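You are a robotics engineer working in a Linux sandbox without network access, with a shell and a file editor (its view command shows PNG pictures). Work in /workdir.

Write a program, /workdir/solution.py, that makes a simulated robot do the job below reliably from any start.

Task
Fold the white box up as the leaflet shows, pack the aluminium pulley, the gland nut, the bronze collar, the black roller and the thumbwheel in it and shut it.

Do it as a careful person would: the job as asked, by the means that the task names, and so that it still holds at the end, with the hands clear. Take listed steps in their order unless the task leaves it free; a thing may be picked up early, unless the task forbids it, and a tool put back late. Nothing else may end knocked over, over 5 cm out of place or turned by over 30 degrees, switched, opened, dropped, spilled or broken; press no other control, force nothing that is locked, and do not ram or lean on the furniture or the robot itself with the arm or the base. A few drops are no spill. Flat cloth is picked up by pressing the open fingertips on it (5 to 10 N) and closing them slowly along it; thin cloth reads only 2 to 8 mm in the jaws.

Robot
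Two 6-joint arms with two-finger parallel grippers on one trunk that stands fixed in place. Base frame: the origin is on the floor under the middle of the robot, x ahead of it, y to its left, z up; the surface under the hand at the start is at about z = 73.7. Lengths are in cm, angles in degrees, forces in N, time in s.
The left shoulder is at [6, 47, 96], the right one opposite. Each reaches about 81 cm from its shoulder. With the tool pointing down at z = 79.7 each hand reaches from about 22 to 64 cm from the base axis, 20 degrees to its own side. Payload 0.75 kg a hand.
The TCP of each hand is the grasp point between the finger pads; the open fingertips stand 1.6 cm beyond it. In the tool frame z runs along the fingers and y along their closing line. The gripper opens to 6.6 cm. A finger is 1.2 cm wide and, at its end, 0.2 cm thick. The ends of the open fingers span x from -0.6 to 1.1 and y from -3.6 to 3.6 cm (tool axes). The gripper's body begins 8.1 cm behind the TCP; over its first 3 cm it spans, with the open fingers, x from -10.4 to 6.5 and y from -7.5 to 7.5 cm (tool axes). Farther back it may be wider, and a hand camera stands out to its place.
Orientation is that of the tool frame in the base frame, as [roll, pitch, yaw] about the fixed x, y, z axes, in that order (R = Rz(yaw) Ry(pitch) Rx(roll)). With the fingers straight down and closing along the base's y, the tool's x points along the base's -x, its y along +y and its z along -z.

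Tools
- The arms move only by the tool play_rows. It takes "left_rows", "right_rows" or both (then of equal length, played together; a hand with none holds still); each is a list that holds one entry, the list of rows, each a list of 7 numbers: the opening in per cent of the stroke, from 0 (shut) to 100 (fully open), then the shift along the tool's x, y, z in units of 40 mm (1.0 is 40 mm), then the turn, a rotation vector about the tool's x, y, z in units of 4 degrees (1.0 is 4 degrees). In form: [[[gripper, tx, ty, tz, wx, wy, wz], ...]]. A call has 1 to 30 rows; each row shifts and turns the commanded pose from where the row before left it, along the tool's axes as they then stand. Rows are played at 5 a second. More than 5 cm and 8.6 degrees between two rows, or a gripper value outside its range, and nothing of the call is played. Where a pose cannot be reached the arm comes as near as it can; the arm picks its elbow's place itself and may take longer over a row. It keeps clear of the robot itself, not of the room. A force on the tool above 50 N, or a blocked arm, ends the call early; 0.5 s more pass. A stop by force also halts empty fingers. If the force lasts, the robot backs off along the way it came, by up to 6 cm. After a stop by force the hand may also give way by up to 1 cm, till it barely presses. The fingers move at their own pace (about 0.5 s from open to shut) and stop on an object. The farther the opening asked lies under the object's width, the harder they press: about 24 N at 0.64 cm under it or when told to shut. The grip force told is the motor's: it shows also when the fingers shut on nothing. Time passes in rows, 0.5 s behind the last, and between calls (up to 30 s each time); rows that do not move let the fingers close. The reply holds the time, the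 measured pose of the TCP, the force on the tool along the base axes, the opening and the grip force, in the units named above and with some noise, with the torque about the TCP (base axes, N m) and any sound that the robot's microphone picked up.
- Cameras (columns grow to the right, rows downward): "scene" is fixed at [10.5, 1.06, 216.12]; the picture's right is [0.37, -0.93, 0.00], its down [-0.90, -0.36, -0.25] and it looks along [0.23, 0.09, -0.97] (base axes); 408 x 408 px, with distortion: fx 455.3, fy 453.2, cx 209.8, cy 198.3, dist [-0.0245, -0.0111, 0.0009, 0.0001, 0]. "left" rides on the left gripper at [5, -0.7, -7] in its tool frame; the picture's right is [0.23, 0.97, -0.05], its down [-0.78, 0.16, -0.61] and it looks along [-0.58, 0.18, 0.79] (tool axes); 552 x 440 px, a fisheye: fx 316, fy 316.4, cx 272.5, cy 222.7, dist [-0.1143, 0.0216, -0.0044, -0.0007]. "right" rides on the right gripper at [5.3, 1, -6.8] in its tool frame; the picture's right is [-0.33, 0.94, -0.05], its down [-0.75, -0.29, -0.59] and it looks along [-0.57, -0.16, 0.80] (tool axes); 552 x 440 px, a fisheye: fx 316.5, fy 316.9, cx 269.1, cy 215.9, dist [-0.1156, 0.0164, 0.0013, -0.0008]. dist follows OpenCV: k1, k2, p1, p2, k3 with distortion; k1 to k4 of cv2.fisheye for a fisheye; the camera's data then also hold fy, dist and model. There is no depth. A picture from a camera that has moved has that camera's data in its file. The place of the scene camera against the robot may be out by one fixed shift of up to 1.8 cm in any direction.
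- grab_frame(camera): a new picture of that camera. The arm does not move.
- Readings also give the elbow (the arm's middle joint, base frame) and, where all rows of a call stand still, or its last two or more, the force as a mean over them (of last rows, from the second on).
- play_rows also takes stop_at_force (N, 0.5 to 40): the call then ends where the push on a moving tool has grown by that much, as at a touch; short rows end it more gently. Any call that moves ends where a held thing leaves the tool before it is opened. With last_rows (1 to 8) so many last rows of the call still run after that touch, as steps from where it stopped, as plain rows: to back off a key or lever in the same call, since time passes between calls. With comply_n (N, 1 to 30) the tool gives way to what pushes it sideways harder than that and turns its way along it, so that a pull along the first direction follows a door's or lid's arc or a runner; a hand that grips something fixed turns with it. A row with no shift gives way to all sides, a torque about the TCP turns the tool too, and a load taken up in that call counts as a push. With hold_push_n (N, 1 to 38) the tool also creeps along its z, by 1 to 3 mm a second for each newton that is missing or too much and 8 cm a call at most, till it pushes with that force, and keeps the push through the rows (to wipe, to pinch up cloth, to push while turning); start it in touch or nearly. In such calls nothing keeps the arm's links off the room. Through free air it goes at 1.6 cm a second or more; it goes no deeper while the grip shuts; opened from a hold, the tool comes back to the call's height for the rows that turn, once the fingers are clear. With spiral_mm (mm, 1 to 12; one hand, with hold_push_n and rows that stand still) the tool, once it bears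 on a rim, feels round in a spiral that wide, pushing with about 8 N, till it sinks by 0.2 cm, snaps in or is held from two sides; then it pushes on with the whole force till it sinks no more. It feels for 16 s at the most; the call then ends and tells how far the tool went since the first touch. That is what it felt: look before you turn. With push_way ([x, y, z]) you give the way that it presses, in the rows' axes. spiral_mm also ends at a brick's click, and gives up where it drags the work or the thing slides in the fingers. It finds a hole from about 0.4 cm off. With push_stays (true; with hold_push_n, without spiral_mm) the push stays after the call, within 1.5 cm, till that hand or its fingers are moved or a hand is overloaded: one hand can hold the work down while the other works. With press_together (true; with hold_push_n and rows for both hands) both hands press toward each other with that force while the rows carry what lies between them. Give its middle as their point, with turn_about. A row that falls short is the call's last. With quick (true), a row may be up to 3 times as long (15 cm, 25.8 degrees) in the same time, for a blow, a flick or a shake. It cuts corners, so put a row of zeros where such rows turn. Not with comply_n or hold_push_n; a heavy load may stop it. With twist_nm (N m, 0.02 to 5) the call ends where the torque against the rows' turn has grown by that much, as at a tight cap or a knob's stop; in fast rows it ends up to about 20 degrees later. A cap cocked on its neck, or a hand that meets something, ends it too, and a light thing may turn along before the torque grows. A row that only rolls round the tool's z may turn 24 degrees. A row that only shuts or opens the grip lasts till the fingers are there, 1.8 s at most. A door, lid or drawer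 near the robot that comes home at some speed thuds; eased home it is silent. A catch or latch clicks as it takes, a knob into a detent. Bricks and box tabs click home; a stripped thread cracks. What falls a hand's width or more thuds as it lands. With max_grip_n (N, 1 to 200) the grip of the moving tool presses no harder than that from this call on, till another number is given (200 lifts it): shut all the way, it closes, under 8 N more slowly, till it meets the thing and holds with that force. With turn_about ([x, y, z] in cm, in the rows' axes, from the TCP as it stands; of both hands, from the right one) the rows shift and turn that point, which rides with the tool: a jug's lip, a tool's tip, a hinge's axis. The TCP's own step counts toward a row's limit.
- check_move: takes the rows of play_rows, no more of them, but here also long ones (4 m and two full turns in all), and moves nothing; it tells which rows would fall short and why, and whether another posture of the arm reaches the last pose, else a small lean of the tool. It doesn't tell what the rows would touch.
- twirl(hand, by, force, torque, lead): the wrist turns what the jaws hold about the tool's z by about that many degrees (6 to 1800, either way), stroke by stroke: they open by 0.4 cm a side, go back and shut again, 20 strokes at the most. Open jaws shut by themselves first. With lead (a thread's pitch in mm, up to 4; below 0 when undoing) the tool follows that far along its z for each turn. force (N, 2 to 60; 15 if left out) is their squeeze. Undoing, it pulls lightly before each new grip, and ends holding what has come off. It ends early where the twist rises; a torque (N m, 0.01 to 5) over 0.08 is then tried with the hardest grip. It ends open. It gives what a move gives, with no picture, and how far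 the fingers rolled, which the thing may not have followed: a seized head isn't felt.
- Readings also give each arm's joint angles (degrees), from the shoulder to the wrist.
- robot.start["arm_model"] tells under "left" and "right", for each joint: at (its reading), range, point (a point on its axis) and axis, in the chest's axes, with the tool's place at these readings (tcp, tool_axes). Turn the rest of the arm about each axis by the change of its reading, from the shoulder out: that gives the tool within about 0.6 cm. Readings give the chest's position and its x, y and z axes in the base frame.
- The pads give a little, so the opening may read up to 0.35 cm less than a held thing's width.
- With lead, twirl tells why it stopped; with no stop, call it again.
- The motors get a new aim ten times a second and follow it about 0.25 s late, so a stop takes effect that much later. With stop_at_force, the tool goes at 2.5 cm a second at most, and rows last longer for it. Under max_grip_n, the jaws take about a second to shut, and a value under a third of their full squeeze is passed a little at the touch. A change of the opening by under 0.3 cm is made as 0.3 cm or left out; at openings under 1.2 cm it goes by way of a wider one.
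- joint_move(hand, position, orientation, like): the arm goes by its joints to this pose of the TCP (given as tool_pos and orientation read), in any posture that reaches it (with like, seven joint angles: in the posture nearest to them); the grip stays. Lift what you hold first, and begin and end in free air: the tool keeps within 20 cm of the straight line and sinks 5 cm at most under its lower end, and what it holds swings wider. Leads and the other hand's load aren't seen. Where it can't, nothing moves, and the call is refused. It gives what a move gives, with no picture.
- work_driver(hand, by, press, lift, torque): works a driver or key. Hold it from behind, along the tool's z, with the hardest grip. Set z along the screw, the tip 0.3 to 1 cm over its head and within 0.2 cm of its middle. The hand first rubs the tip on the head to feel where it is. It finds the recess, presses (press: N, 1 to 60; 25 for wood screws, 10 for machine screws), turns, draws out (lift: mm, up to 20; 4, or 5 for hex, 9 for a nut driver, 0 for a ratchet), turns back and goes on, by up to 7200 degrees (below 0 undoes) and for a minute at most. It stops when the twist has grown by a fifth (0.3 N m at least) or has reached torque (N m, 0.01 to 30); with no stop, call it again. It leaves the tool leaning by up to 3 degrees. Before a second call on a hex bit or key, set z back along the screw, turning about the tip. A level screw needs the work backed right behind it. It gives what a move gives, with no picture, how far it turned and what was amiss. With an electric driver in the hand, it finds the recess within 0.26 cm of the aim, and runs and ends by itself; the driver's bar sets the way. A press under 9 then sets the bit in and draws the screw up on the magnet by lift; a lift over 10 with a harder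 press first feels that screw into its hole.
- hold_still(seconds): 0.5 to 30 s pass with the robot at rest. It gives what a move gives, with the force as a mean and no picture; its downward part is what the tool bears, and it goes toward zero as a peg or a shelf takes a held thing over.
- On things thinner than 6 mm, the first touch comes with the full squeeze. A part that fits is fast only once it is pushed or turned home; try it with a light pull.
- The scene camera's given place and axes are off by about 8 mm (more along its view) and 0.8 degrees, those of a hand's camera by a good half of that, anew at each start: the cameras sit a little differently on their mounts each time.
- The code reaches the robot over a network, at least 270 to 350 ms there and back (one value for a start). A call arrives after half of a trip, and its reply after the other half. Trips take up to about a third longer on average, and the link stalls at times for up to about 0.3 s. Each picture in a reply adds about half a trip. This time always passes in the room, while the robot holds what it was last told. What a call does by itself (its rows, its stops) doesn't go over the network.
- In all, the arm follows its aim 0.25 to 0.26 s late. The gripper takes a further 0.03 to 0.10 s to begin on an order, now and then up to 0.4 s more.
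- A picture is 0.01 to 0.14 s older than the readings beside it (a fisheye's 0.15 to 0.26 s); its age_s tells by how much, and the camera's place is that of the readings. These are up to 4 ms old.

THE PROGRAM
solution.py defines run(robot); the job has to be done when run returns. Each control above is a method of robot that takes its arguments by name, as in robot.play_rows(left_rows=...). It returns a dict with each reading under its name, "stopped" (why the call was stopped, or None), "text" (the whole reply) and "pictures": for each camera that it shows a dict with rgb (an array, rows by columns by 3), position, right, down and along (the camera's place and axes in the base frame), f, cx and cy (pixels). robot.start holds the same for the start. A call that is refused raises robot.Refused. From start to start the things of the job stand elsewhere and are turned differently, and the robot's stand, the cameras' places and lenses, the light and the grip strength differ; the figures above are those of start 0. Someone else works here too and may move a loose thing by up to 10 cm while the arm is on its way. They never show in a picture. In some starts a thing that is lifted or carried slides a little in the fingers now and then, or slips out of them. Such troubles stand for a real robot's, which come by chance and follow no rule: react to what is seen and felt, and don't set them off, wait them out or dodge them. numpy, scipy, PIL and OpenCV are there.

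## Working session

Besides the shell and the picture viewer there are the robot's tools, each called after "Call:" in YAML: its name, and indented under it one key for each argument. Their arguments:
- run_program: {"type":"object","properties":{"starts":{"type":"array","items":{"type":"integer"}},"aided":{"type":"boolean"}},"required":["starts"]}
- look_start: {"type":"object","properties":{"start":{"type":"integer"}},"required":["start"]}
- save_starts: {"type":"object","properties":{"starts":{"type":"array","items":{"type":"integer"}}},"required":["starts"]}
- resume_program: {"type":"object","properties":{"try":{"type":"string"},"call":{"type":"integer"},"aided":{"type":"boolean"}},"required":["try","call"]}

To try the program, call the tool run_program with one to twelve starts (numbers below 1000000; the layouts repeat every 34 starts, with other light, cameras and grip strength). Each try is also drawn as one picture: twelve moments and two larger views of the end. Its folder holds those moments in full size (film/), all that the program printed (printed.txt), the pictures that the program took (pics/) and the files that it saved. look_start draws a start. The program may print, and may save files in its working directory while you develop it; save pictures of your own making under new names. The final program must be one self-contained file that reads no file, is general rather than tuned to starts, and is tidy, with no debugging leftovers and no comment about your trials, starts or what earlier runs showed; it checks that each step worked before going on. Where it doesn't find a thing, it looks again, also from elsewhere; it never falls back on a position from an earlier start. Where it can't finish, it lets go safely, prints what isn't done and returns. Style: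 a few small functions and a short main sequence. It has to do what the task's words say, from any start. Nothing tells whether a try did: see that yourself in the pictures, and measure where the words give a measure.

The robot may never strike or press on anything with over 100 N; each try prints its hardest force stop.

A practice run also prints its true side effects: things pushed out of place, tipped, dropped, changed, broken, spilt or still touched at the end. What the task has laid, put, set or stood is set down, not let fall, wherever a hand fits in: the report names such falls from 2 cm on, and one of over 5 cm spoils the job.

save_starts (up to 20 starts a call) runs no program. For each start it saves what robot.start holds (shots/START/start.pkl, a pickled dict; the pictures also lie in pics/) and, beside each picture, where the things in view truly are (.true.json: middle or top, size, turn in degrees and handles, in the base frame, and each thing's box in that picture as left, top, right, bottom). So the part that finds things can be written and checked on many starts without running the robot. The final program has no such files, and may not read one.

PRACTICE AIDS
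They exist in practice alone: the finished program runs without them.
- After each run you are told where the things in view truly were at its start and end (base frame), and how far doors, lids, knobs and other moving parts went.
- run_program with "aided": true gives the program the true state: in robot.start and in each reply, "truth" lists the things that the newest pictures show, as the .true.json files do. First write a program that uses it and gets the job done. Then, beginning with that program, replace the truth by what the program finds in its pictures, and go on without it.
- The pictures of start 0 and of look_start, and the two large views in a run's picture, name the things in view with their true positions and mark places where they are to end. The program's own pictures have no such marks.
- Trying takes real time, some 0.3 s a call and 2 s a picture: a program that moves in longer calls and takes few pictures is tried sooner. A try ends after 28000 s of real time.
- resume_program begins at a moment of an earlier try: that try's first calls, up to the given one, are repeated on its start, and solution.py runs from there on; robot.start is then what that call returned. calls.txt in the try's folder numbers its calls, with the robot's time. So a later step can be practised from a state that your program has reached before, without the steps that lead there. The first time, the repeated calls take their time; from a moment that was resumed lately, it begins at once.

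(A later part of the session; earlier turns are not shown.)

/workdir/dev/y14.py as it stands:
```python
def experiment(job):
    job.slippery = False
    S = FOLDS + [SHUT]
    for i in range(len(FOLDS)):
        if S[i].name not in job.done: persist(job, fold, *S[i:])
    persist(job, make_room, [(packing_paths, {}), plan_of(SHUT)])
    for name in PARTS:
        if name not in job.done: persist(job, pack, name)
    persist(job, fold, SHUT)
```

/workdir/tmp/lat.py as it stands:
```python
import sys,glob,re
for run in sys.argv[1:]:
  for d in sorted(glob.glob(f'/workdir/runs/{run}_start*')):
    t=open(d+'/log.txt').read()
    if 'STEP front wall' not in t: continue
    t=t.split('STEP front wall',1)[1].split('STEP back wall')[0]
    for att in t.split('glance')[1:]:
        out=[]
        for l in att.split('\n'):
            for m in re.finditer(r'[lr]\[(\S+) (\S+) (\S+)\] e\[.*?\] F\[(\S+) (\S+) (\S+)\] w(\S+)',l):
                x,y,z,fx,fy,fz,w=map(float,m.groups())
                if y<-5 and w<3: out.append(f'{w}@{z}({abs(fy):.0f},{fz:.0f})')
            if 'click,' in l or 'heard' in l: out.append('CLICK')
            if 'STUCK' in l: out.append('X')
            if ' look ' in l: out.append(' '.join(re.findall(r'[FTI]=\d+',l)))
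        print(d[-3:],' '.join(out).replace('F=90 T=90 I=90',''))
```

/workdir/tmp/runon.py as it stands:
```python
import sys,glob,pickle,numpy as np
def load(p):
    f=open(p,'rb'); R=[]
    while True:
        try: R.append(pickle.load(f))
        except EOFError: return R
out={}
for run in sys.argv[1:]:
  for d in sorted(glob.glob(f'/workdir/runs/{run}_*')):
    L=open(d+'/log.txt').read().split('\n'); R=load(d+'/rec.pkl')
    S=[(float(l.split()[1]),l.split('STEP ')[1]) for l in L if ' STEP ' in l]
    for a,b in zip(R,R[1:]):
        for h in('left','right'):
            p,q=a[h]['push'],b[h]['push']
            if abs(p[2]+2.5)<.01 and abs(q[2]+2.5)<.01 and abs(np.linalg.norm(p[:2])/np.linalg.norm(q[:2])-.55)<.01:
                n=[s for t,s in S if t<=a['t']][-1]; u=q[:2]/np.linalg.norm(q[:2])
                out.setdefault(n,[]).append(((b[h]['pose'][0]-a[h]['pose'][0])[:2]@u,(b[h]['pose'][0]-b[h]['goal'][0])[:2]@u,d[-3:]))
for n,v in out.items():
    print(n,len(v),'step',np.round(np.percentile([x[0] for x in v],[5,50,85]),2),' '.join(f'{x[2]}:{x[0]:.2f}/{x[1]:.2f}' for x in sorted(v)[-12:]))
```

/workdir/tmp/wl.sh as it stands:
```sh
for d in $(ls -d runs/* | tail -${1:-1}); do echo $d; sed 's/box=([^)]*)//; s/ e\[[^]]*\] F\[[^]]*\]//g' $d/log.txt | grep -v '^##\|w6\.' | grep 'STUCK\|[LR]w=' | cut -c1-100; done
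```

Call:
resume_program:
  try: "113_start201"
  call: 75
  aided: true

```text
start 201: the program ran to its end; ended at 1406 s after 583 calls; force stops 1, the hardest at 52 N; side effects: none; picture: runs/114_start201/film.png
truly, at the start (base frame, cm): white box middle [45.8, -13.9, 74.4], turned -155.0 degrees; aluminium pulley middle [61.9, -45.5, 75.1], turned -70.0 degrees; white box inside top [45.9, -14.1, 74.5], turned -155.0 degrees; gland nut middle [36.1, 15.5, 75.1], turned 136.0 degrees; bronze collar middle [33.7, -41.3, 75.2], turned -22.0 degrees; black roller middle [43.6, 13.7, 75.1], turned 175.0 degrees; thumbwheel middle [37.7, -47.1, 75.1], turned -9.0 degrees; white box inner wall middle [38.8, 1.0, 74.4], turned to 0.0 degrees (shut 90.0, open 0.0); white box wall top middle [40.0, -1.6, 74.4], turned to 0.0 degrees (shut 90.0, open 0.0); white box front wall middle [41.3, -4.2, 74.4], turned to -0.0 degrees (shut 90.0, open 0.0); white box right front ear middle [29.8, -9.6, 74.4], turned to -0.0 degrees (shut 90.0, open 0.0); white box right lid wing middle [44.3, -38.1, 74.4], turned to 0.0 degrees (shut 90.0, open 0.0); white box left front ear middle [52.7, 1.2, 74.4], turned to -0.0 degrees (shut 90.0, open 0.0); white box right side middle [34.3, -19.3, 74.4], turned to 0.0 degrees (shut 90.0, open 0.0); white box right back ear middle [38.9, -29.0, 74.4], turned to 0.0 degrees (shut 90.0, open 0.0); white box lid middle [54.8, -32.9, 74.4], turned to 0.0 degrees (shut 90.0, open 0.0)
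truly, at the end (base frame, cm): white box middle [32.5, 0.6, 74.4], turned -178.0 degrees; aluminium pulley middle [63.7, -55.5, 75.1], turned -21.0 degrees; white box inside top [32.5, 0.4, 74.5], turned -178.0 degrees; gland nut middle [45.1, 34.8, 75.1], turned 164.0 degrees; bronze collar middle [33.9, -59.7, 75.2], turned -41.0 degrees; black roller middle [53.3, 30.6, 75.1], turned -163.0 degrees; thumbwheel middle [37.7, -47.1, 75.1], turned -9.0 degrees; white box lid flap middle [33.4, -23.3, 90.3], turned to 1.4 degrees (shut 90.0, open 0.0); white box right lid wing middle [21.5, -17.5, 83.3], turned to 0.1 degrees (shut 90.0, open 0.0); white box lid middle [33.2, -16.8, 83.1], turned to 11.5 degrees (shut 90.0, open 0.0); white box left lid wing middle [44.8, -16.6, 83.3], turned to 1.3 degrees (shut 90.0, open 0.0); white box wall top middle [32.2, 8.5, 79.5], turned to 90.5 degrees (shut 90.0, open 0.0)
truly, parts that move: white box inner wall turns from 90 (shut) to 0 (open) degrees: 0 at the start, 0 to 110.2 on the way, 88.7 at the end; white box wall top turns from 90 (shut) to 0 (open) degrees: 0 at the start, -0.2 to 98 on the way, 90.5 at the end; white box front wall turns from 90 (shut) to 0 (open) degrees: -0 at the start, -2.8 to 90.6 on the way, 89.4 at the end; white box right front ear turns from 90 (shut) to 0 (open) degrees: -0 at the start, -77.4 to 158.9 on the way, 89.6 at the end; white box right lid wing turns from 90 (shut) to 0 (open) degrees: 0 at the start, 0 to 0.1 on the way, 0.1 at the end; white box left front ear turns from 90 (shut) to 0 (open) degrees: -0 at the start, -74.8 to 158.6 on the way, 89.6 at the end; white box right side turns from 90 (shut) to 0 (open) degrees: 0 at the start, 0 to 160.7 on the way, 90.1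 at the end; white box right back ear turns from 90 (shut) to 0 (open) degrees: 0 at the start, -77.4 to 160.7 on the way, 86 at the end
", line 293, in follow
    raise Stuck(f'the {hand} hand holds nothing')
<run_path>.Stuck: the right hand holds nothing
```

```bash
cd /workdir; grep '###\|STUCK' runs/114_*/log.txt | cut -c1-100; python tmp/runon.py 114; python tmp/lat.py 114
```

```text
### 117 STEP far side
   STUCK the box slips under the hand that holds it
### 414 STEP near side
### 512 STEP near front ear
### 568 STEP near back ear
### 622 STEP far back ear
### 721 STEP far front ear
### 805 STEP front wall
### 920 STEP back wall
   STUCK the right hand holds nothing
   STUCK the right hand holds nothing
   STUCK stopped in row 10 (left hand): the force on the tool passed its limit at 52 N (the readings
   STUCK the right hand holds nothing
   STUCK the right hand holds nothing
   STUCK the right hand holds nothing
   STUCK the right hand holds nothing
### 1406 END
far side 2 step [0.08 0.31 0.49] 201:0.05/0.01 201:0.57/0.65
near side 1 step [0. 0. 0.] 201:0.00/0.19
front wall 1 step [-0.01 -0.01 -0.01] 201:-0.01/0.02
back wall 3 step [0.02 0.02 0.06] 201:0.02/0.05 201:0.02/0.07 201:0.08/0.96
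201 0.8@1.2(19,-10) 1.5@1.2(24,-6) 1.6@0.9(13,8) CLICK 1.6@0.5(10,8) 1.4@0.3(14,5) 0.0@9.0(0,-6) 0.0@29.7(2,4) 
```

```bash
cd /workdir; sed 's/box=([^)]*)//; s/ [LR][bf]e=[-0-9]*//g' runs/114_*/log.txt | awk '/STEP back wall/{n++} n==1{print}' | grep -v ' [23][0-9]\.[0-9]\] e.*w6\.\|^[0-9]* *$' | head -64 | cut -c1-170
```

```text
### 920 STEP back wall
## 920 slide [35.2 -2.8 180.7] room 2.2
   grip room [2. 2. 2. 2. 2. 2.] ['left']
923 l[10.1 -3.8 12.8] e[-0.04 0.17 0.57] F[-10 8 2] w6.6  
926 l[10.2 -3.7 3.4] e[0.08 0.14 0.13] F[-1 2 4] w0.2  
928 l[9.5 0.7 3.4] e[-0.06 0.05 0.12] F[-10 9 3] w0.2  
932 l[9.4 1.0 12.7] e[-0.12 -0.24 0.40] F[-0 0 -6] w6.6  
## 945 look p46 box[35.2 -3.0 180.7] B=0/-0 Lid=0/0 cpu0.2 
947 l[-0.0 -2.1 10.8] e[-0.04 0.10 0.62] F[-7 10 2] w6.6  
951 l[-0.1 -2.4 0.3] e[-0.10 0.38 -0.01] F[-5 9 29] w6.6  
## 956 glance p47 box[35.2 -3.0 180.7] B=0/0 Lid=0/0 cpu0.1 
958 r[12.6 24.5 12.2] e[0.42 0.10 0.81] F[2 -0 5] w6.6  
961 r[12.0 24.7 1.3] e[-0.24 -0.08 0.00] F[-3 0 10] w6.5  
962 r[12.1 24.1 1.3] e[-0.09 0.01 0.01] F[-6 -10 4] w6.6  
968 l[-0.0 -2.2 0.3] e[-0.03 0.16 -0.00] F[4 -1 34] w6.6 r[12.4 23.4 9.2] e[0.18 0.01 0.24] F[2 0 4] w6.6  
975 r[0.1 29.2 1.9] e[0.16 -8.89 -13.70] F[-6 -3 4] w6.6  
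982 r[0.0 20.1 15.6] e[0.05 0.13 0.01] F[8 7 0] w0.0  
   STUCK the right hand holds nothing
## 1004 look p49 box[34.2 -1.5 181.6] B=4/-0 Lid=-4/0 cpu2.4 
1008 l[-0.0 -2.1 10.7] e[-0.01 0.07 0.57] F[-6 10 1] w6.6  
1012 l[-0.2 -2.4 0.3] e[-0.17 0.39 0.01] F[-4 7 30] w6.6  
## 1017 glance p50 box[34.2 -1.7 181.6] B=4/0 Lid=-4/0 cpu0.1 
1019 r[12.5 24.5 12.2] e[0.34 0.11 0.80] F[2 1 4] w6.5  
1022 r[12.3 24.6 1.3] e[0.05 0.05 -0.02] F[-1 -1 8] w6.5  
1023 r[12.2 24.1 1.3] e[0.01 0.01 0.03] F[-3 -11 3] w6.6  
1030 l[-0.1 -2.3 0.3] e[-0.02 0.01 -0.01] F[1 1 31] w6.5 r[12.3 23.2 9.1] e[0.11 0.22 0.15] F[2 0 4] w6.5  Lw=1 
1036 r[0.2 29.4 1.9] e[0.45 -9.16 -13.69] F[-6 -4 3] w6.6 Lid=1 
1043 r[0.2 20.1 15.6] e[0.19 0.20 -0.04] F[7 7 -1] w0.0  
   STUCK the right hand holds nothing
1050 l[-1.1 -5.5 9.4] e[-0.03 -0.36 -0.32] F[6 -10 -3] w6.6  
## 1065 look p52 box[33.1 -0.2 182.6] B=4/-0 Lid=-3/1 cpu2.4 
## 1065 slide [35.1 -2.7 179.3] room 2.2
   grip room [2. 2. 2. 2. 2. 2.] ['right']
1070 r[10.2 3.7 12.8] e[0.02 -0.18 0.66] F[-11 -12 0] w6.5  
1074 r[10.3 3.5 3.1] e[0.14 0.07 -0.07] F[4 4 4] w0.2  
1076 r[11.7 6.6 3.1] e[-0.05 0.14 -0.05] F[12 13 -5] w0.2 B=-1  
1079 r[11.9 6.5 12.1] e[0.06 0.23 0.00] F[2 2 -5] w6.6  
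## 1094 look p54 box[35.1 -2.5 179.1] B=-1/-1 Lid=3/1 cpu0.3 
1097 l[0.0 -2.2 10.7] e[0.00 0.16 0.56] F[-8 10 1] w6.6  
1100 l[-0.0 -2.2 0.3] e[0.00 0.20 -0.00] F[-2 4 28] w6.6 B=0  
## 1106 glance p55 box[35.0 -2.6 179.5] B=-1/-0 Lid=3/1 cpu0.1 
1108 r[12.6 24.5 12.3] e[0.41 0.13 0.87] F[2 2 4] w6.6  
1110 r[12.3 24.8 1.3] e[0.08 -0.17 -0.01] F[-3 -2 9] w6.5  
1112 r[12.0 23.3 1.3] e[-0.17 0.87 0.03] F[-6 -10 4] w6.6 Lid=5  
1114 Lid=6  
1118 l[0.1 -2.1 0.3] e[-0.13 -0.01 0.01] F[-3 5 36] w6.6 r[12.6 23.6 9.0] e[0.41 -0.17 -0.01] F[1 1 4] w6.6  
1125 r[0.1 29.4 2.0] e[0.06 -9.09 -13.62] F[-6 -2 3] w6.6  
1132 r[0.1 19.9 15.5] e[0.08 0.33 -0.10] F[10 9 -0] w0.2 Lid=29 Fl=11  
1138 l[0.0 -2.0 0.7] e[-0.33 -0.33 0.40] F[-1 3 40] w6.6 r[0.2 5.3 21.1] e[0.23 -0.33 -0.81] F[-13 -24 -19] w0.2 Lid=12 B=85 Fl=1  
1144 l[-0.1 -2.1 0.3] e[-0.40 -0.24 -0.03] F[-0 0 1] w6.6 r[-0.2 15.6 19.7] e[-0.21 0.88 -0.70] F[-8 -7 -2] w4.6 Lid=14 B=53 Fl=2  stopped in row 10 (left hand): the forc
   STUCK stopped in row 10 (left hand): the force on the tool passed its limit at 52 N (the readings are from after the stop); the commanded pose is now the measured one
1145 r[-1.6 18.0 28.1] e[-0.14 0.21 -0.59] F[-1 -0 -5] w4.6 B=37 
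1147 r[-6.0 41.0 29.7] e[0.41 0.24 0.21] F[6 2 2] w4.6  
1148 l[-1.0 -5.0 9.4] e[-0.01 -0.38 -0.28] F[8 -10 -5] w6.6 r[-6.1 41.1 29.7] e[0.32 0.13 0.15] F[6 2 2] w4.6  
## 1164 look p57 box[34.6 -2.9 177.4] B=37/37 Lid=12/12 cpu1.9 
1168 l[-0.0 -2.2 10.7] e[-0.02 0.15 0.58] F[-8 10 1] w6.6  
1172 l[0.0 -2.0 0.3] e[0.01 0.01 -0.01] F[-1 1 28] w6.6  
## 1177 glance p58 box[34.5 -2.9 177.6] B=37/37 Lid=12/12 cpu0.1 
1179 r[-0.6 16.3 40.5] e[0.13 0.25 0.05] F[6 6 7] w6.6  
1181 r[12.6 24.4 12.2] e[0.43 0.18 0.82] F[2 1 3] w6.6  
1188 r[0.0 28.2 4.0] e[-0.31 -7.97 -11.66] F[0 -2 -7] w6.6 T=90 
1194 r[0.2 20.1 15.6] e[0.16 0.13 0.02] F[7 6 -1] w0.0 Lid=16 B=50 
   STUCK the right hand holds nothing
1196 Lid=17 B=57 
```

```bash
cd /workdir && wc -l src/*.py && cat src/5fold.py
```

```text
  322 src/1arm.py
   95 src/2box.py
  320 src/3see.py
  196 src/4job.py
  446 src/5fold.py
  225 src/6pack.py
 1604 total


# ---- Folding ----

CREASE_MOMENT = 1.5
WALL_TOP = np.array([0, -8.15, 5.1])
# The lowest of these that works is used, since with a long lever the inner wall gives way before the wall's top bends.
ROLL_HEIGHTS = (1.07, 1.33, 1.58, 1.85)
# Pairs of points on the flat blank's rim, one toward its front and one toward its lid.
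OPPOSITE_EDGES = [((0, -18.85), (0, 32.8)), ((-3, -18.85), (12.2, 26.95)), ((13.4, -13.7), (13.4, 13.55)),
                  ((-13.4, -13.7), (-13.4, 13.55)), ((3, -18.85), (13.4, 13.55))]


def at_rest(angle):
    """Where a crease comes to rest after it was folded this far."""
    return max(0.0, 0.59 * (angle - 11.5))


def against_holder(job, hand, path):
    """One hand follows a path while the other pushes back; the box goes where the holding hand goes."""
    holder = job.hands.arm[OTHER[hand]]
    before = holder.pose()[0]
    pushes = [to['push'] * [0.8, 0.8, 0] for to in path]
    job.hands.play({hand: path, holder.hand: [dict(push=holder.push * Z - p / max(1, np.linalg.norm(p) / 13)) for p in pushes]})
    job.box.middle[:2] += (holder.pose()[0] - before)[:2]


class Arc:
    """The way of one fingertip round a crease that lies on the table."""

    def __init__(self, box, hand, name, along, reach, lean, tilt=0, depth=1.1, slant=0):
        self.box, self.hand, self.reach, self.lean, self.tilt, self.depth = box, hand, reach, lean, tilt, depth
        _, crease, self.out, outline = PANELS[name]
        self.side = toward_box(box, hand) if self.out[0] else X
        self.hinge = np.array([*crease, 0]) + along * np.abs(self.side)
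        self.moment, self.slant = CREASE_MOMENT * np.ptp(np.array(outline) @ self.side[:2]), slant * self.side

    def radial(self, angle):
        return self.out * cosd(angle) + Z * sind(angle)

    def at(self, angle, beyond=0.0, up=0.0, push=0 * Z):
        z = -cosd(self.tilt) * self.radial(90 - self.lean) + sind(self.tilt) * self.side
        point = self.hinge + (self.reach + beyond) * self.radial(angle) + up * Z
        return waypoint(self.box, point, z, -self.side, finger=self.out, push=push)

    def behind(self, angle, force=0.0):
        """The fingertip on the panel's outer face, pushing it round."""
        under = np.interp(angle, [0, 50], [0.3 + 0.2 * self.depth, self.depth])
        return self.at(angle, -under, push=force * self.radial(angle + 90))

    def on_edge(self, angle, force, lift, beyond=0.0):
        """The fingertip pressed square against the panel's cut edge."""
        return self.at(angle, beyond, -0.12, lift * self.radial(angle + 90) - force * (self.radial(angle) + self.slant))

    def onto_edge(self, force):
        """Down to the table just off the flat panel, and in against its edge."""
        return [self.at(0, 0.5, 9), self.at(0, 0.5, 0.3), self.on_edge(0, 0, -5, 0.5), self.on_edge(0, 3, -2.5, 0.2),
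                self.on_edge(0, force, -2.5)]

    def outline(self, angle, force=0):
        return [self.at(0, 0.5, 10), self.on_edge(0, force, 0, 1.3)] + [self.behind(a) for a in np.linspace(0, angle, 4)[1:]]


def grips(box):
    """Ways to take hold of the box: by an upright side or, while it is flat, by two opposite edges between both hands."""
    def pinch(hand, side, tilt):
        way = toward_box(box, hand)
        return {hand: [waypoint(box, [*PANELS[side][1], z] - 4 * way, leaning(way, tilt), -way, grip)
                       for z, grip in [(12, 100)] + [(3, 100)] * 3 + [(3, 0)] * 3]}

    def squeeze(front, back, tilt):
        slant = (back[0] - front[0]) / (back[1] - front[1])
        ends = [Arc(box, hand, wall, x, abs(y - PANELS[wall][1][1]), 12, tilt, slant=slant * np.sign(y))
                for hand, wall, (x, y) in ((box.front_hand, 'front wall', front), (box.lid_hand, 'back wall', back))]
        return {arc.hand: arc.onto_edge(7) + [arc.at(0, 0, 0.4, -6 * (arc.out + arc.slant))] for arc in ends}
    hands = [box.front_hand] if box.fold['lid'] > 5 else [box.front_hand, box.lid_hand]
    sides = [side for side in ('near side', 'far side') if box.fold[side] > 70]
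    return ([pinch(hand, side, tilt) for tilt in (15, 33, 45) for hand in hands for side in sides]
            or [squeeze(*edges, tilt) for edges in OPPOSITE_EDGES for tilt in (0, 20)])


def slide_box(job, place):
    """Slide the box to a place, or as far toward it as any grip has room."""
    def rooms(way):
        return np.minimum.accumulate([np.min([job.room(*work) for work in paths.items()], initial=2) for paths in way])
    boxes = [job.box.moved(p) for p in np.linspace(job.box.place(), place, 6)]
    way = max(zip(*map(grips, boxes)), key=lambda way: (np.sum(rooms(way) > 0), rooms(way)[-1]))
    log('   grip room', rooms(way), list(way[0]))  # dev
    way = way[:max(2, np.sum(rooms(way) > 0))]
    for hand, path in way[0].items():
        job.hands.go(hand, path[0])
    job.hands.play(way[0])
    job.hands.play({hand: [paths[hand][-1] for paths in way] for hand in way[0]}, step=1)
    job.box = boxes[len(way) - 1]
    job.hands.play({hand: path[::-1] for hand, path in way[-1].items()})


def lift_edge(job, arc, force, top):
    """Press a pad against a flat panel's edge and carry the edge up until the crease has taken a set."""
    arm, lift = job.hands.arm[arc.hand], 0.8 * arc.moment / arc.reach
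    against_holder(job, arc.hand, arc.onto_edge(0)[:3])
    arc.hinge[2] += np.clip(arm.pose()[0][2] - arm.goal[0][2], -0.5, 0.1)
    against_holder(job, arc.hand, arc.onto_edge(0.55 * force)[3:])
    against_holder(job, arc.hand, [arc.on_edge(0, force, -2.5)])
    if (arm.pose()[0] - arm.goal[0]) @ unit(arm.push) > 0.35 and not job.slippery:
        job.slippery = True
        raise Stuck('the box slips under the hand that holds it')
    against_holder(job, arc.hand, [arc.on_edge(a, force, lift * min(a / 10, 1)) for a in np.linspace(0, top, 10)]
                   + [arc.at(top, 0.2), arc.at(top, 1.3), arc.at(top / 2, 1.3)])


def push_round(job, hand, pose, angles, force):
    """Follow pose(angle, force) through the angles, adding force wherever the fingertip lags."""
    arm, most = job.hands.arm[hand], 2 * force + 12
    for i, (a, b) in enumerate(zip(angles + angles[-1:] * 4, angles[1:] + angles[-1:] * 4)):
        against_holder(job, hand, [pose(t, force) for t in np.linspace(a, b, int((b - a) / 8) + 2)[1:]])
        way = pose(b, 1)['push']
        lag = (pose(b, 0)['tip'] - arm.pose()[0]) @ way
        if i >= len(angles) - 2 and lag < 0.3:
            break
        force = np.clip(force + 0.9 * lag / arm.give(way), 0, most)
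    return force


def fold_over(job, arc, angle):
    """Get under a raised edge, fold the panel over by an angle and keep it there a moment."""
    low, rest = 15 / arc.reach, at_rest(angle)
    job.hands.play({arc.hand: [arc.at(low, 1.3), arc.behind(low)]})
    angles = [*np.linspace(low, 0.85 * angle, 5), angle]
    force = push_round(job, arc.hand, arc.behind, angles, arc.moment / (arc.reach - arc.depth))
    back = rest - 60 / arc.reach
    path = [arc.behind(a, force * max(0, a - rest) / (angle - rest)) for a in [angle] * 10 + [*np.linspace(angle, back, 9)]]
    against_holder(job, arc.hand, path + [arc.at(back, 1.5), arc.at(back, 1.5, 4)])
    return force


def side_arc(box, name):
    return Arc(box, box.front_hand, name, along=-3, reach=5.12, lean=12, tilt=32 if name == 'far side' else 16)


def side_path(box, name):
    return side_arc(box, name).outline(162, 18)


def raise_side(job, name, attempt):
    arc = side_arc(job.box, name)
    if job.box.fold[name] < 35:
        lift_edge(job, arc, 18 + 2.5 * attempt, 42)
    if fold_over(job, arc, 162) < 6:
        raise Stuck(f'the {name} has not come up')


def on_panel(box, name, point, z, x, grip, fold):
    """A waypoint, given in the flat blank's axes, that rides on a panel."""
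    p, z, x = box.at(box.folded(name, np.array(point) + np.array([0 * X, z, x]), **fold))
    return dict(tip=p, R=frame(z - p, x - p), grip=grip, push=0 * Z)


def roll_path(at, first, top, rest, pause):
    """Shut the fingers on a panel, roll it round its crease, keep it there a while and let it go at rest."""
    path = [at(first, 0) | dict(pause=0.6)] + [at(a, 0) for a in np.linspace(first, top, 12)[1:]]
    path += [at(top, 0) | dict(pause=pause)] + [at(a, 0) for a in np.linspace(top, rest, 6)[1:]]
    return path + [at(rest, 50) | dict(pause=0.4), at(rest, 50, 6.5)]


def ear_path(box, name):
    side, (x, _), out, _ = PANELS[name]
    s, now = np.sign(x), box.fold[name]

    def at(angle, grip, up=0.0):
        return on_panel(box, name, (13.5 + up) * s * X + 11.6 * out, -s * X, s * out, grip, {name: angle, side: 88.5})
    first = max(now, 0)
    bent = first + 0.6 * (now - first)
    take = [to | dict(R=at(first, 0)['R']) for to in (at(bent, 100, 7), at(bent, 100), at((bent + first) / 2, 60))]
    return take + roll_path(at, first, 163, 86, 0)


def front_arcs(box):
    return Arc(box, box.front_hand, 'wall top', 0, 5.6, 20), Arc(box, box.front_hand, 'front wall', 0, 10.4, 35, depth=2.8)


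def roll_pose(box, angle, force, near=1.3):
    """The inner finger on the inner wall, at an angle from the upright round the place where the wall's top will be.

    Up to the upright it rides on the rising wall; from there it keeps as near to the top as it has come.
    """
    along = WALL_TOP[2] * cosd(min(angle, 0))
    radius = np.sqrt(along ** 2 + near * (near + 2 * WALL_TOP[2])) - along
    radius = np.interp(angle, [105, 132, 152], [radius, 2.85, 4.85])
    way = np.interp(angle, [-115, -65, 0, 56, 73, 132, 152], [35, 75, 105, 153, 188, 202, 220])
    z = leaning(Y, np.interp(angle, [90, 150], [35, 0]))
    push = -force * leaning(-Y, way)
    push[1] = min(push[1], 4.5 + 0.15 * push[2])
    return waypoint(box, WALL_TOP - radius * leaning(-Y, angle), z, -X, 55, finger=Y, push=push)


def latch_pose(box, z, grip, force=0.0, down=0.0):
    """The fingers astride the double wall."""
    return waypoint(box, [0, -8.1 if grip else -7.8, z], -Z, -X, grip, push=-force * Y - down * Z)


def front_path(box, _):
    top, wall = front_arcs(box)
    return top.outline(50) + wall.outline(90) + [roll_pose(box, a, 0) for a in (-115, 0, 105, 152)] + seating_path(box)[:1]


def work_round_top(job, height):
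    """Work the fingertip from a height round the wall's narrow top, with more force where it makes little headway.

    Tells the angle at which it ends: a small one where the lever is too short, about 90 where it stalls on the bent top.
    """
    box, hand = job.box, job.box.front_hand
    force, angle, near = 8, -90, max(1.2, height - 0.15)
    against_holder(job, hand, [roll_pose(box, 0, 2, height)] * 2 + [roll_pose(box, 12, 6, near)])
    for _ in range(20):
        tip, R = job.hands.arm[hand].pose()
        _, y, z = box.local(tip + 1.8 * R[:, 1] * np.sign(R[:, 1] @ box.axes() @ Y)) - WALL_TOP
        before, angle = angle, np.degrees(np.arctan2(y if z > 0 else 1, z))
        if not np.interp(force, [8, 12, 18, 40], [-5, 11, 19, 35]) < angle < (105 if angle > before + 3 else 80):
            break
        force = min(force + 3.5 * (angle - before < 10), 40)
        against_holder(job, hand, [roll_pose(box, angle + 8, force, near)])
    return angle


def roll_wall_top(job):
    """Stand the front wall up and try ever longer levers on its top. Tells how far the finger got round, if it did."""
    push_round(job, job.box.front_hand, functools.partial(roll_pose, job.box, near=ROLL_HEIGHTS[0]), [-115, 0], 5)
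    return next((angle for height in ROLL_HEIGHTS if (angle := work_round_top(job, height)) > 60), None)


def bend_wall_top(job):
    """With a longer lever, put a first bend into a front wall that has come up all in one piece."""
    def pose(angle, force):
        return waypoint(box, WALL_TOP - 4 * leaning(-Y, angle), leaning(Y, 35), -X, 100, Y, -force * leaning(-Y, angle + 90))
    box, hand = job.box, job.box.front_hand
    against_holder(job, hand, [roll_pose(box, -70, 0), pose(-40, 0), pose(-10, 0)])
    push_round(job, hand, pose, [-10, 20, 50, 85], 5)
    against_holder(job, hand, [pose(angle, 0) for angle in range(70, -91, -20)] + [roll_pose(box, -115, 0)])


def roll_inner_wall(job):
    """Bend the wall's top over and roll the inner wall down; a stiff one is taken with a longer lever."""
    box, hand = job.box, job.box.front_hand
    if not (angle := roll_wall_top(job)):
        bend_wall_top(job)
        if not (angle := roll_wall_top(job)):
            raise Stuck('the inner wall does not go over the ears')
    pose = functools.partial(roll_pose, box, near=2.5 if angle < 105 else 1.3)
    if angle < 105:
        against_holder(job, hand, [roll_pose(box, 90, 3), pose(75, 0), pose(100, 11)])
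    push_round(job, hand, pose, [115, 132, 141, 146, 150], 11)


def stand_front_wall(job, attempt):
    """Raise the front wall and roll the inner wall down over the ears."""
    box, hand = job.box, job.box.front_hand
    top, wall = front_arcs(box)
    if box.fold['front wall'] < 25:
        lift_edge(job, top, 20 + attempt, 50)
        fold_over(job, wall, 90)
    first, away = roll_pose(box, -115, 0), box.axes() @ -Y
    job.hands.play({hand: [dict(first, tip=first['tip'] + 4.5 * away + up * Z) for up in (9, 0)] + [first]})
    roll_inner_wall(job)


def straddle_front_wall(job):
    """Stand a front wall that has sprung open up again, and keep the outer finger on it while the inner one goes down."""
    box, hand = job.box, job.box.front_hand
    outer = Arc(box, hand, 'front wall', 0, 5.1, 35, depth=1.6)
    job.hands.play({hand: [outer.at(15, 5, 9), outer.at(15, 5), outer.behind(35)]})
    force = min(push_round(job, hand, outer.behind, [35, 65, 86], 2), 6)
    against_holder(job, hand, [waypoint(box, [0, -8.35, z], leaning(Y, tilt), -X, grip, -Y, force * Y - down * Z)
                               for z, tilt, grip, down in [(4.3, 35, 100, 0), *[(4.3, 35, 42, 0)] * 5, (3.5, 0, 42, 8), (1.5, 0, 42, 6)]])


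def latch_inner_wall(job):
    """Squeeze and push the inner wall's foot along the floor; then, with the grip eased, draw its tabs down into their slots."""
    box, hand = job.box, job.box.front_hand
    arm = job.hands.arm[hand]
    for force in [8, 16, 22] + [25] * 18:
        against_holder(job, hand, [latch_pose(box, 1.4, 0, force, -0.2 * force)] * 5)
        if arm.width < 0.4:
            raise Stuck('the front wall has not come up')
        if arm.width < 0.87:
            break
    firm = np.clip(force, 14, 20)
    against_holder(job, hand, [latch_pose(box, 1.4, 0, firm)] + [latch_pose(box, 1.4, 19, firm, 3)] * 4)
    for z, force, down in ((1.1, firm, 9), (0.8, firm - 1, 10), (0.5, 10, 9)):
        against_holder(job, hand, [latch_pose(box, z, 19, force, down)] * 3)
    against_holder(job, hand, [latch_pose(box, 0.5, 19), *[latch_pose(box, 0.6, 100)] * 4, latch_pose(box, 9, 100)])


def seating_path(box):
    """The shut fingertips press on the inner edge of the wall's top, which drives the tabs fully home."""
    return [waypoint(box, [0, -7.6, z], -Z, 0.7 * Y - X, 0, push=-force * Z)
            for z, force in ((9, 0), (6, 0), (5.3, 0), *[(5.3, 26)] * 3, (5.3, 0), (9, 0))]


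def close_front(job, _, attempt):
    hands, hand = job.hands, job.box.front_hand
    if not hands.clicks or job.box.fold['front wall'] < 78:
        hands.clicks = 0
        if sum(job.box.fold[name] for name in FRONT) > 120:
            straddle_front_wall(job)
        else:
            stand_front_wall(job, attempt)
        latch_inner_wall(job)
    hands.follow(hand, seating_path(job.box))
    if not hands.clicks:
        raise Stuck('the tabs of the inner wall have not clicked home')


def flap_pose(box, wall, lid, flap, grip=0, back=0.0, inside=0.0):
    return on_panel(box, 'flap', [0, 30.4 + back, inside], -Y, -X, grip, {'back wall': wall, 'lid': lid, 'flap': flap})


def lid_arc(box):
    """The lid is lifted by the slanting end of a wing, since its flap would buckle."""
    return Arc(box, box.lid_hand, 'lid', 12.2, 13.86, 25, slant=0.34)


def back_wall_path(box):
    """Get under the flap's raised edge, lift the lid, take it by the flap and pull the back wall up with it."""
    arc = Arc(box, box.lid_hand, 'lid', 0, 19.54, 25)
    path = [arc.at(0, 1.3, 16), arc.at(1.5, 1.3)]
    path += [arc.at(a, np.interp(a, [1.5, 8, 25, 55], [-0.5, -1.4, -1.5, -2.4])) for a in (1.5, 8, 16, 25, 35, 45, 55, 65)]
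    path += [flap_pose(box, 0, 65, 8, g, inside=0.031 * g) for g in (100, 80, 60, 40, 20)]
    path += [flap_pose(box, 0, 65, 8) | dict(pause=0.6)]
    up = [flap_pose(box, b, np.interp(b, [0, 70], [65, 16]), 0) for b in np.linspace(10, 86, 8)]
    path += [to | dict(push=-7 * to['R'][:, 2]) for to in up]
    path += [path[-1] | dict(pause=4)] + [flap_pose(box, b, 18, 0) for b in (70, 54)]
    return path + [flap_pose(box, 54, 18, 0, 70) | dict(pause=0.6), flap_pose(box, 54, 18, 0, 70, 6)]


def lid_path(box, _):
    return lid_arc(box).outline(60) + back_wall_path(box)


def raise_lid(job, _, attempt):
    arc = lid_arc(job.box)
    if job.box.folded('flap', 32.8 * Y)[2] < 6:
        lift_edge(job, arc, 13 + 2 * attempt, 60)
    job.hands.follow(arc.hand, [arc.at(0, 7, 16)] + back_wall_path(job.box))


def wing_path(box, name):
    out, now = PANELS[name][2], max(box.fold[name], 0)

    def at(angle, grip, up=0.0):
        return on_panel(box, name, 12.8 * out + (25.25 + up) * Y, -Y * cosd(27) - out * sind(27), -out, grip, {name: angle})
    wide = 100 if now < 45 else 60
    return [at(now, wide, 6), at(now, wide)] + roll_path(at, now, 158, 88, 5)


def roll_wing(job, name, attempt):
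    """A wing that prises the fingers apart lags behind them, and would come down on the side wall when the lid is shut."""
    if max(job.hands.follow(job.box.lid_hand, wing_path(job.box, name))) > 0.35 + 0.1 * attempt:
        raise Stuck(f'the {name} has not been folded far enough')


def flap_path(box, name):
    """The lid is dipped toward the end of the roll, to give the wrist room."""
    wall, lid, now, rest = box.fold['back wall'], box.fold['lid'], max(box.fold[name], 0), 73

    def at(angle, grip, back=0.0):
        return flap_pose(box, np.interp(angle, [rest, 130], [wall, 10]), np.interp(angle, [rest, 130], [lid, 8]), angle, grip, back)
    return [at(now, 100, 7), at(now, 100)] + roll_path(at, now, 130, rest, 6)


def wrench_pose(box, lid, force=0.0):
    """The lower finger on the back wall, the upper one on the lid, which is folded by an angle."""
    low = np.array([0, 8.3, 4.0])
    way, out = -Y * sind(lid) + Z * cosd(lid), Y * cosd(lid) + Z * sind(lid)
    start = np.array([0, 8.15, 5.11]) + 0.15 * out - low
    across = unit(start + way * (np.sqrt(6.6 ** 2 - (start @ out) ** 2) - start @ way))
    return waypoint(box, low + 3.3 * across, np.cross(X, across), -X, push=-force * out)


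def front_pose(box, y, z, force=0.0):
    """The leading corners of both fingertips at a place before the box."""
    return waypoint(box, [0, y - 0.49, z - 0.85], leaning(Y, 60), -Y, push=force * Y)


def tuck_pose(box, lid, flap, force=0.0):
    _, y, z = box.folded('flap', np.array([0, 30.8, -0.15]), **{'back wall': 90, 'lid': lid, 'flap': flap})
    return front_pose(box, y, z, force)


def stop_path(box, _):
    return [front_pose(box, -12, 12), front_pose(box, -11, 4.3), front_pose(box, -8.3, 4.3)]


def sweep_path(box, _):
    """In under the lid from behind, which stands it and the back wall up, and on round the lid's crease."""
    path = [waypoint(box, [0, y, z], -Y * cosd(a) - Z * sind(a), -X, g) for y, z, a, g in
            ((33, 18, 25, 0), (33, 7.5, 12, 0), (20, 8, 12, 0), (14, 8.5, 16, 0), (11, 8, 20, 40), (9.5, 7, 22, 100))]
    return path + [wrench_pose(box, 35, 3), wrench_pose(box, 90)]


def shut_lid(job, name, _):
    hands, box = job.hands, job.box
    back, front = box.lid_hand, box.front_hand
    hands.follow(back, sweep_path(box, name)[:-1])
    force = push_round(job, back, functools.partial(wrench_pose, box), [35, 50, 64], 4)
    hands.play({front: [front_pose(box, -12, 4.3), front_pose(box, -12, 9), tuck_pose(box, 64, 50)]})
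    for lid, flap, push in ((64, 75, 0), (64, 95, 3), (64, 112, 6), (71, 106, 5), (78, 99, 4), (78, 99, 4)):
        hands.play({back: [wrench_pose(box, lid, force)], front: [tuck_pose(box, lid, flap, push)]}, step=0.5)
    hands.play({back: [wrench_pose(box, 83, force + 2)]})
    hands.play({front: [front_pose(box, -11, 7)]})
    home = wrench_pose(box, 90, 10)
    hands.play({back: [wrench_pose(box, 90, force), home, dict(tip=home['tip'] + box.axes() @ (0.8 * Y))]}, wait=20)
    hands.let_go(back)


# A step of the leaflet. The hand at the lid's end (or else the front's) goes to the start of path(box, name) and does
# work(job, name, attempt), or just follows the path, while the other one has followed hold(box, hand). The folds then
# come to rest as in result.
Step = namedtuple('Step', 'name at_lid hold path work result')


def pressing(x, y):
    return functools.partial(hold_path, spot=(x, y))


FRONT = ('front wall', 'wall top', 'inner wall')
FOLDS = [
    *[Step(f'{end} side', False, pressing(x, -2.5), side_path, raise_side,
           {f'{end} side': 90, f'{end} front ear': -40, f'{end} back ear': -40}) for end, x in (('far', -5), ('near', 5))],
    *[Step(ear, 'back' in ear, pressing(0, -16 if 'back' in ear else 16), ear_path, None, {ear: 85})
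      for ear in ('near front ear', 'near back ear', 'far back ear', 'far front ear')],
    Step('front wall', False, pressing(0, 5), front_path, close_front, dict.fromkeys(FRONT, 90)),
    Step('back wall', True, pressing(0, -2.5), lid_path, raise_lid, {'back wall': 35, 'lid': 22}),
    *[Step(wing, True, pressing(0, -2.5), wing_path, roll_wing, {wing: 90}) for wing in ('far wing', 'near wing')],
    Step('flap', True, pressing(0, -2.5), flap_path, None, {'flap': 75}),
]
SHUT = Step('lid', True, stop_path, sweep_path, shut_lid, {'back wall': 89, 'lid': 92})


def worker(step, box):
    return box.lid_hand if step.at_lid else box.front_hand


def step_paths(step, box):
    hand = worker(step, box)
    return {hand: step.path(box, step.name), OTHER[hand]: step.hold(box, OTHER[hand])[1:]}
```

```bash
cd /workdir && cat src/6pack.py
```

```text
# ---- Packing, and the job as a whole ----

PACKING_TILT = 18
# A thin flange at a part's foot gives a poor hold, so the fingers stay above it.
FLANGE = {'bronze collar': 0.4}
# Each new attempt at a fold presses a little harder, up to the hardest one.
ATTEMPTS, HARDEST_ATTEMPT = 7, 4
FIRM_HOLD = 37


def grasp_pose(spot, heading, tilt, height=0.0):
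    """Fingers on both sides of a part at a spot, leaning toward a heading."""
    way = X * cosd(heading) + Y * sind(heading)
    return dict(tip=spot + (height + 0.35 + 0.49 * abs(sind(tilt))) * Z + 0.8 * sind(tilt) * way, R=frame(leaning(way, tilt), -way))


def heading_of(way):
    return np.degrees(np.arctan2(way[1], way[0]))


def best_heading(job, hand, name, spot, tilt):
    """The heading at which the open hand has room round a part at a spot on the table, or None."""
    others = [(job.box.points(), 0.5)] + [([at + Z], PARTS[other][0] + 0.3) for other, at in job.parts.items() if other != name]

    def room(heading):
        path = [grasp_pose(spot, heading, tilt, height) for height in (0, 4, 9)]
        return min(1.5, *job.room(hand, path), *[gap(balls(path), other) for other in others])
    heading = max(heading_of(outward(hand, spot)) + np.array(sorted(range(-90, 91, 15), key=abs)), key=room)
    return heading if room(heading) > 0.2 else None


def carry_path(job, source, target, tilt):
    """Up from one grasp (spot and heading), just over whatever of the box lies between, and down to another."""
    line, points = np.linspace(np.r_[source], np.r_[target], 16), job.box.points()
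    tops = (points[:, 2] - 3 * np.maximum(cdist(line[:, :2], points[:, :2]) - 9, 0)).max(axis=1, initial=job.ground)
    return ([grasp_pose(*source, tilt)] + [grasp_pose(p[:3], p[3], tilt, top + 3 - p[2]) for p, top in zip(line, tops)]
            + [grasp_pose(*target, tilt, 1.5), grasp_pose(*target, tilt)])


def move_part(job, hand, name, path):
    """Carry a part along a path; if the hand is stopped on the way, it goes back with the part."""
    hands, arm = job.hands, job.hands.arm[hand]
    path = [to | dict(tip=to['tip'] + FLANGE.get(name, 0) * Z) for to in path]
    first, last = (to | dict(tip=to['tip'] + 9 * Z, grip=100) for to in (path[0], path[-1]))
    hands.run_path(hand, [first, path[0] | dict(grip=100, pause=0), path[0] | dict(grip=0, pause=0.8)])
    try:
        if not -0.6 < arm.width - 2 * PARTS[name][0] < 1.3:
            raise Stuck(f'the {name} is not well between the fingers')
        hands.follow(hand, path[1:-1] + [path[-1] | dict(grip=0, pause=0.4)], step=2.5)
        if arm.pose()[0][2] - arm.goal[0][2] > PART_HEIGHT + 0.5:
            raise Stuck(f'the {name} does not come down in its place')
    except Stuck:
        if arm.width > 1:
            hands.run_path(hand, path[cdist([arm.pose()[0]], [to['tip'] for to in path[:-2]]).argmin()::-1])
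            hands.open(hand)
        raise
    finally:
        job.parts[name] = np.r_[arm.pose()[0][:2], job.ground]
    hands.move(hand, grip=min(100, (arm.width + 1.1) / 0.066), wait=4)
    hands.move(hand, tip=last['tip'])


def work_area(job, plans):
    """The ground that the box and the low parts of the hands will sweep in some plans, each with its folds."""
    box, points = job.box, []
    for plan, result in plans:
        place = best_place(job, box, plan, result)
        points += [box.moved(p).points() for p in np.linspace(box.place(), place, 3)]
        middles, radii = balls(sum(plan(box.moved(place)).values(), []))
        points.append(middles[middles[:, 2] - radii < job.ground + 3])
        box = box.moved(place, result)
    return Area(np.concatenate(points))


def set_aside(job, attempt, name, area):
    """Put a part down within easy reach, well clear of an area and with a free way to the box.

    Each attempt begins with another tilt of the fingers.
    """
    spot = job.find_part(name)
    hand, spots = nearer_hand(spot), level(job.ground, GRID[::4, ::4]).reshape(-1, 3)
    apart = cdist(spots, [SHOULDER[hand] * [1, 1, 0.77]] + [at for other, at in job.parts.items() if other != name])
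    passage = np.min([job.leaflet.gap(points + 10 * Z) for points in np.linspace(spots, job.box.middle, 12)], axis=0)
    spots = spots[(job.table.inside(spots) > 4.5) & (job.leaflet.gap(spots) > 7) & (passage > 8) & (apart.min(axis=1) > 7.5)
                  & (apart[:, 0] < 61) & (spots[:, 0] > 27)]
    spots = spots[np.argsort(np.maximum(area.inside(spots), -12) + 0.05 * np.linalg.norm(spots - spot, axis=1))]
    for tilt in np.roll([PACKING_TILT, 5, 30, -10, 42, -25], -attempt):
        heading = best_heading(job, hand, name, spot, tilt)
        for target in spots[:40 * (heading is not None)]:
            end = best_heading(job, hand, name, target, tilt)
            if end is not None and min(job.room(hand, path := carry_path(job, (spot, heading), (target, end), tilt))) > 0.2:
                move_part(job, hand, name, path)
                return job.hands.park(hand)
    raise Stuck(f'the {name} cannot be taken where it lies')


def make_room(job, attempt, plans):
    """Set parts aside and slide the box till the first of the plans can be carried out."""
    if attempt:
        job.look(plans[0][1])
    for _ in range(6):
        area, margin = work_area(job, plans[:1]), 4.5 + 0.2 * np.ptp(job.box.points()[:, 2])
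        in_way = [name for name, spot in job.parts.items() if name not in job.done and area.inside([spot]) > -margin]
        for name in in_way:
            persist(job, set_aside, name, work_area(job, plans))
        place = best_place(job, job.box, *plans[0])
        if np.all(place == job.box.place()):
            return
        slide_box(job, place)
        job.look()


def persist(job, action, *details):
    """Try action(job, attempt, ...) again, from parked hands, when it gets stuck."""
    for attempt in range(ATTEMPTS):
        try:
            return action(job, attempt, *details)
        except (Stuck, job.robot.Refused):
            log('   STUCK', sys.exc_info()[1])  # dev
            job.hands.retreat()
            if attempt == ATTEMPTS - 1:
                raise


def seat(box, hand, name):
    return box.at([*PARTS[name][3], HALF_CARD]), heading_of(box.axes() @ toward_box(box, hand))


def packing_paths(box):
    return {hand: [grasp_pose(*seat(box, hand, name), PACKING_TILT, height) for name in PARTS
                   for height in (0, 19 if hand == box.lid_hand else 10)] for hand in SIDE}


def way_to_seat(job, name, spot):
    """The path that carries a part from a spot to its seat, or None if it is hemmed in or the leaflet is in the way."""
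    hand = nearer_hand(spot)
    heading = best_heading(job, hand, name, spot, PACKING_TILT)
    if heading is None:
        return None
    path = carry_path(job, (spot, heading), seat(job.box, hand, name), PACKING_TILT)
    points, radii = balls(path)
    return path if np.all(job.leaflet.gap(points) > radii) else None


def put_in_box(job, attempt, name, spot):
    """Carry a part from a spot to its seat, by way of an easier spot if need be, and see that it is there."""
    path = way_to_seat(job, name, spot)
    if job.box.holds(spot) and not path:
        return
    if not job.box.holds(spot) and (attempt > 2 or not path):
        set_aside(job, attempt, name, Area(job.box.points()))
        spot = job.find_part(name)
        if not (path := way_to_seat(job, name, spot)):
            raise Stuck(f'the {name} cannot be taken where it lies')
    hand = nearer_hand(spot)
    move_part(job, hand, name, path)
    job.hands.play({hand: [path[-3]]})
    job.hands.park(hand)
    seen = find_parts(job.look(), job.box.middle, (10, 10), 0.2)
    if name not in seen or not job.box.holds(seen[name]):
        raise Stuck(f'the {name} does not show in the box')


def pack(job, attempt, name):
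    """A part that left the fingers inside the box and shows nowhere else is taken to be hidden in it."""
    if attempt:
        job.look()
    let_go_inside = attempt and name in job.parts and job.box.holds(job.parts[name])
    try:
        spot = job.find_part(name)
        if np.linalg.norm(spot - job.box.at([*PARTS[name][3], 0])) > 1.5:
            put_in_box(job, attempt, name, spot)
    except Unseen:
        if not let_go_inside:
            raise
    job.done.add(name)


def plan_of(step):
    return functools.partial(step_paths, step), step.result


def hold_box(job, hand, step):
    """Hold the box for a step. Once it has slipped, it is pressed down more firmly."""
    arm = job.hands.arm[hand]
    job.hands.run_path(hand, step.hold(job.box, hand))
    if job.slippery:
        job.hands.move(hand, push=arm.push * FIRM_HOLD / np.clip(arm.force[2], 0.6 * FIRM_HOLD, FIRM_HOLD))


def fold(job, attempt, step, *later):
    """Do a step of the leaflet. It gets stuck unless the fingers feel the card come along."""
    hands, hand = job.hands, worker(step, job.box)
    make_room(job, attempt, [plan_of(s) for s in (step, *later)])
    hold_box(job, OTHER[hand], step)
    job.glance(hand)
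    hands.go(hand, step.path(job.box, step.name)[0])
    if step.work:
        step.work(job, step.name, min(attempt, HARDEST_ATTEMPT))
    else:
        hands.follow(hand, step.path(job.box, step.name))
    hands.park(hand)
    hands.let_go(OTHER[hand])
    job.box.fold |= step.result
    job.look(step.result if step is SHUT else ())
    if step is SHUT and sum(job.box.fold[name] for name in step.result) < 168:
        raise Stuck('the lid does not stay shut')
    job.done.add(step.name)


def run(robot):
    job, steps = Job(robot), FOLDS + [SHUT]
    try:
        persist(job, Job.survey)
        for i in range(len(FOLDS)):
            persist(job, fold, *steps[i:])
        persist(job, make_room, [(packing_paths, {}), plan_of(SHUT)])
        for name in PARTS:
            persist(job, pack, name)
        persist(job, fold, SHUT)
    except (Stuck, robot.Refused) as trouble:
        left = [name for name in (*(step.name for step in FOLDS), *PARTS, SHUT.name) if name not in job.done]
        print(f'Stopped because {trouble}. Not folded, packed or shut: {", ".join(left)}.')
```

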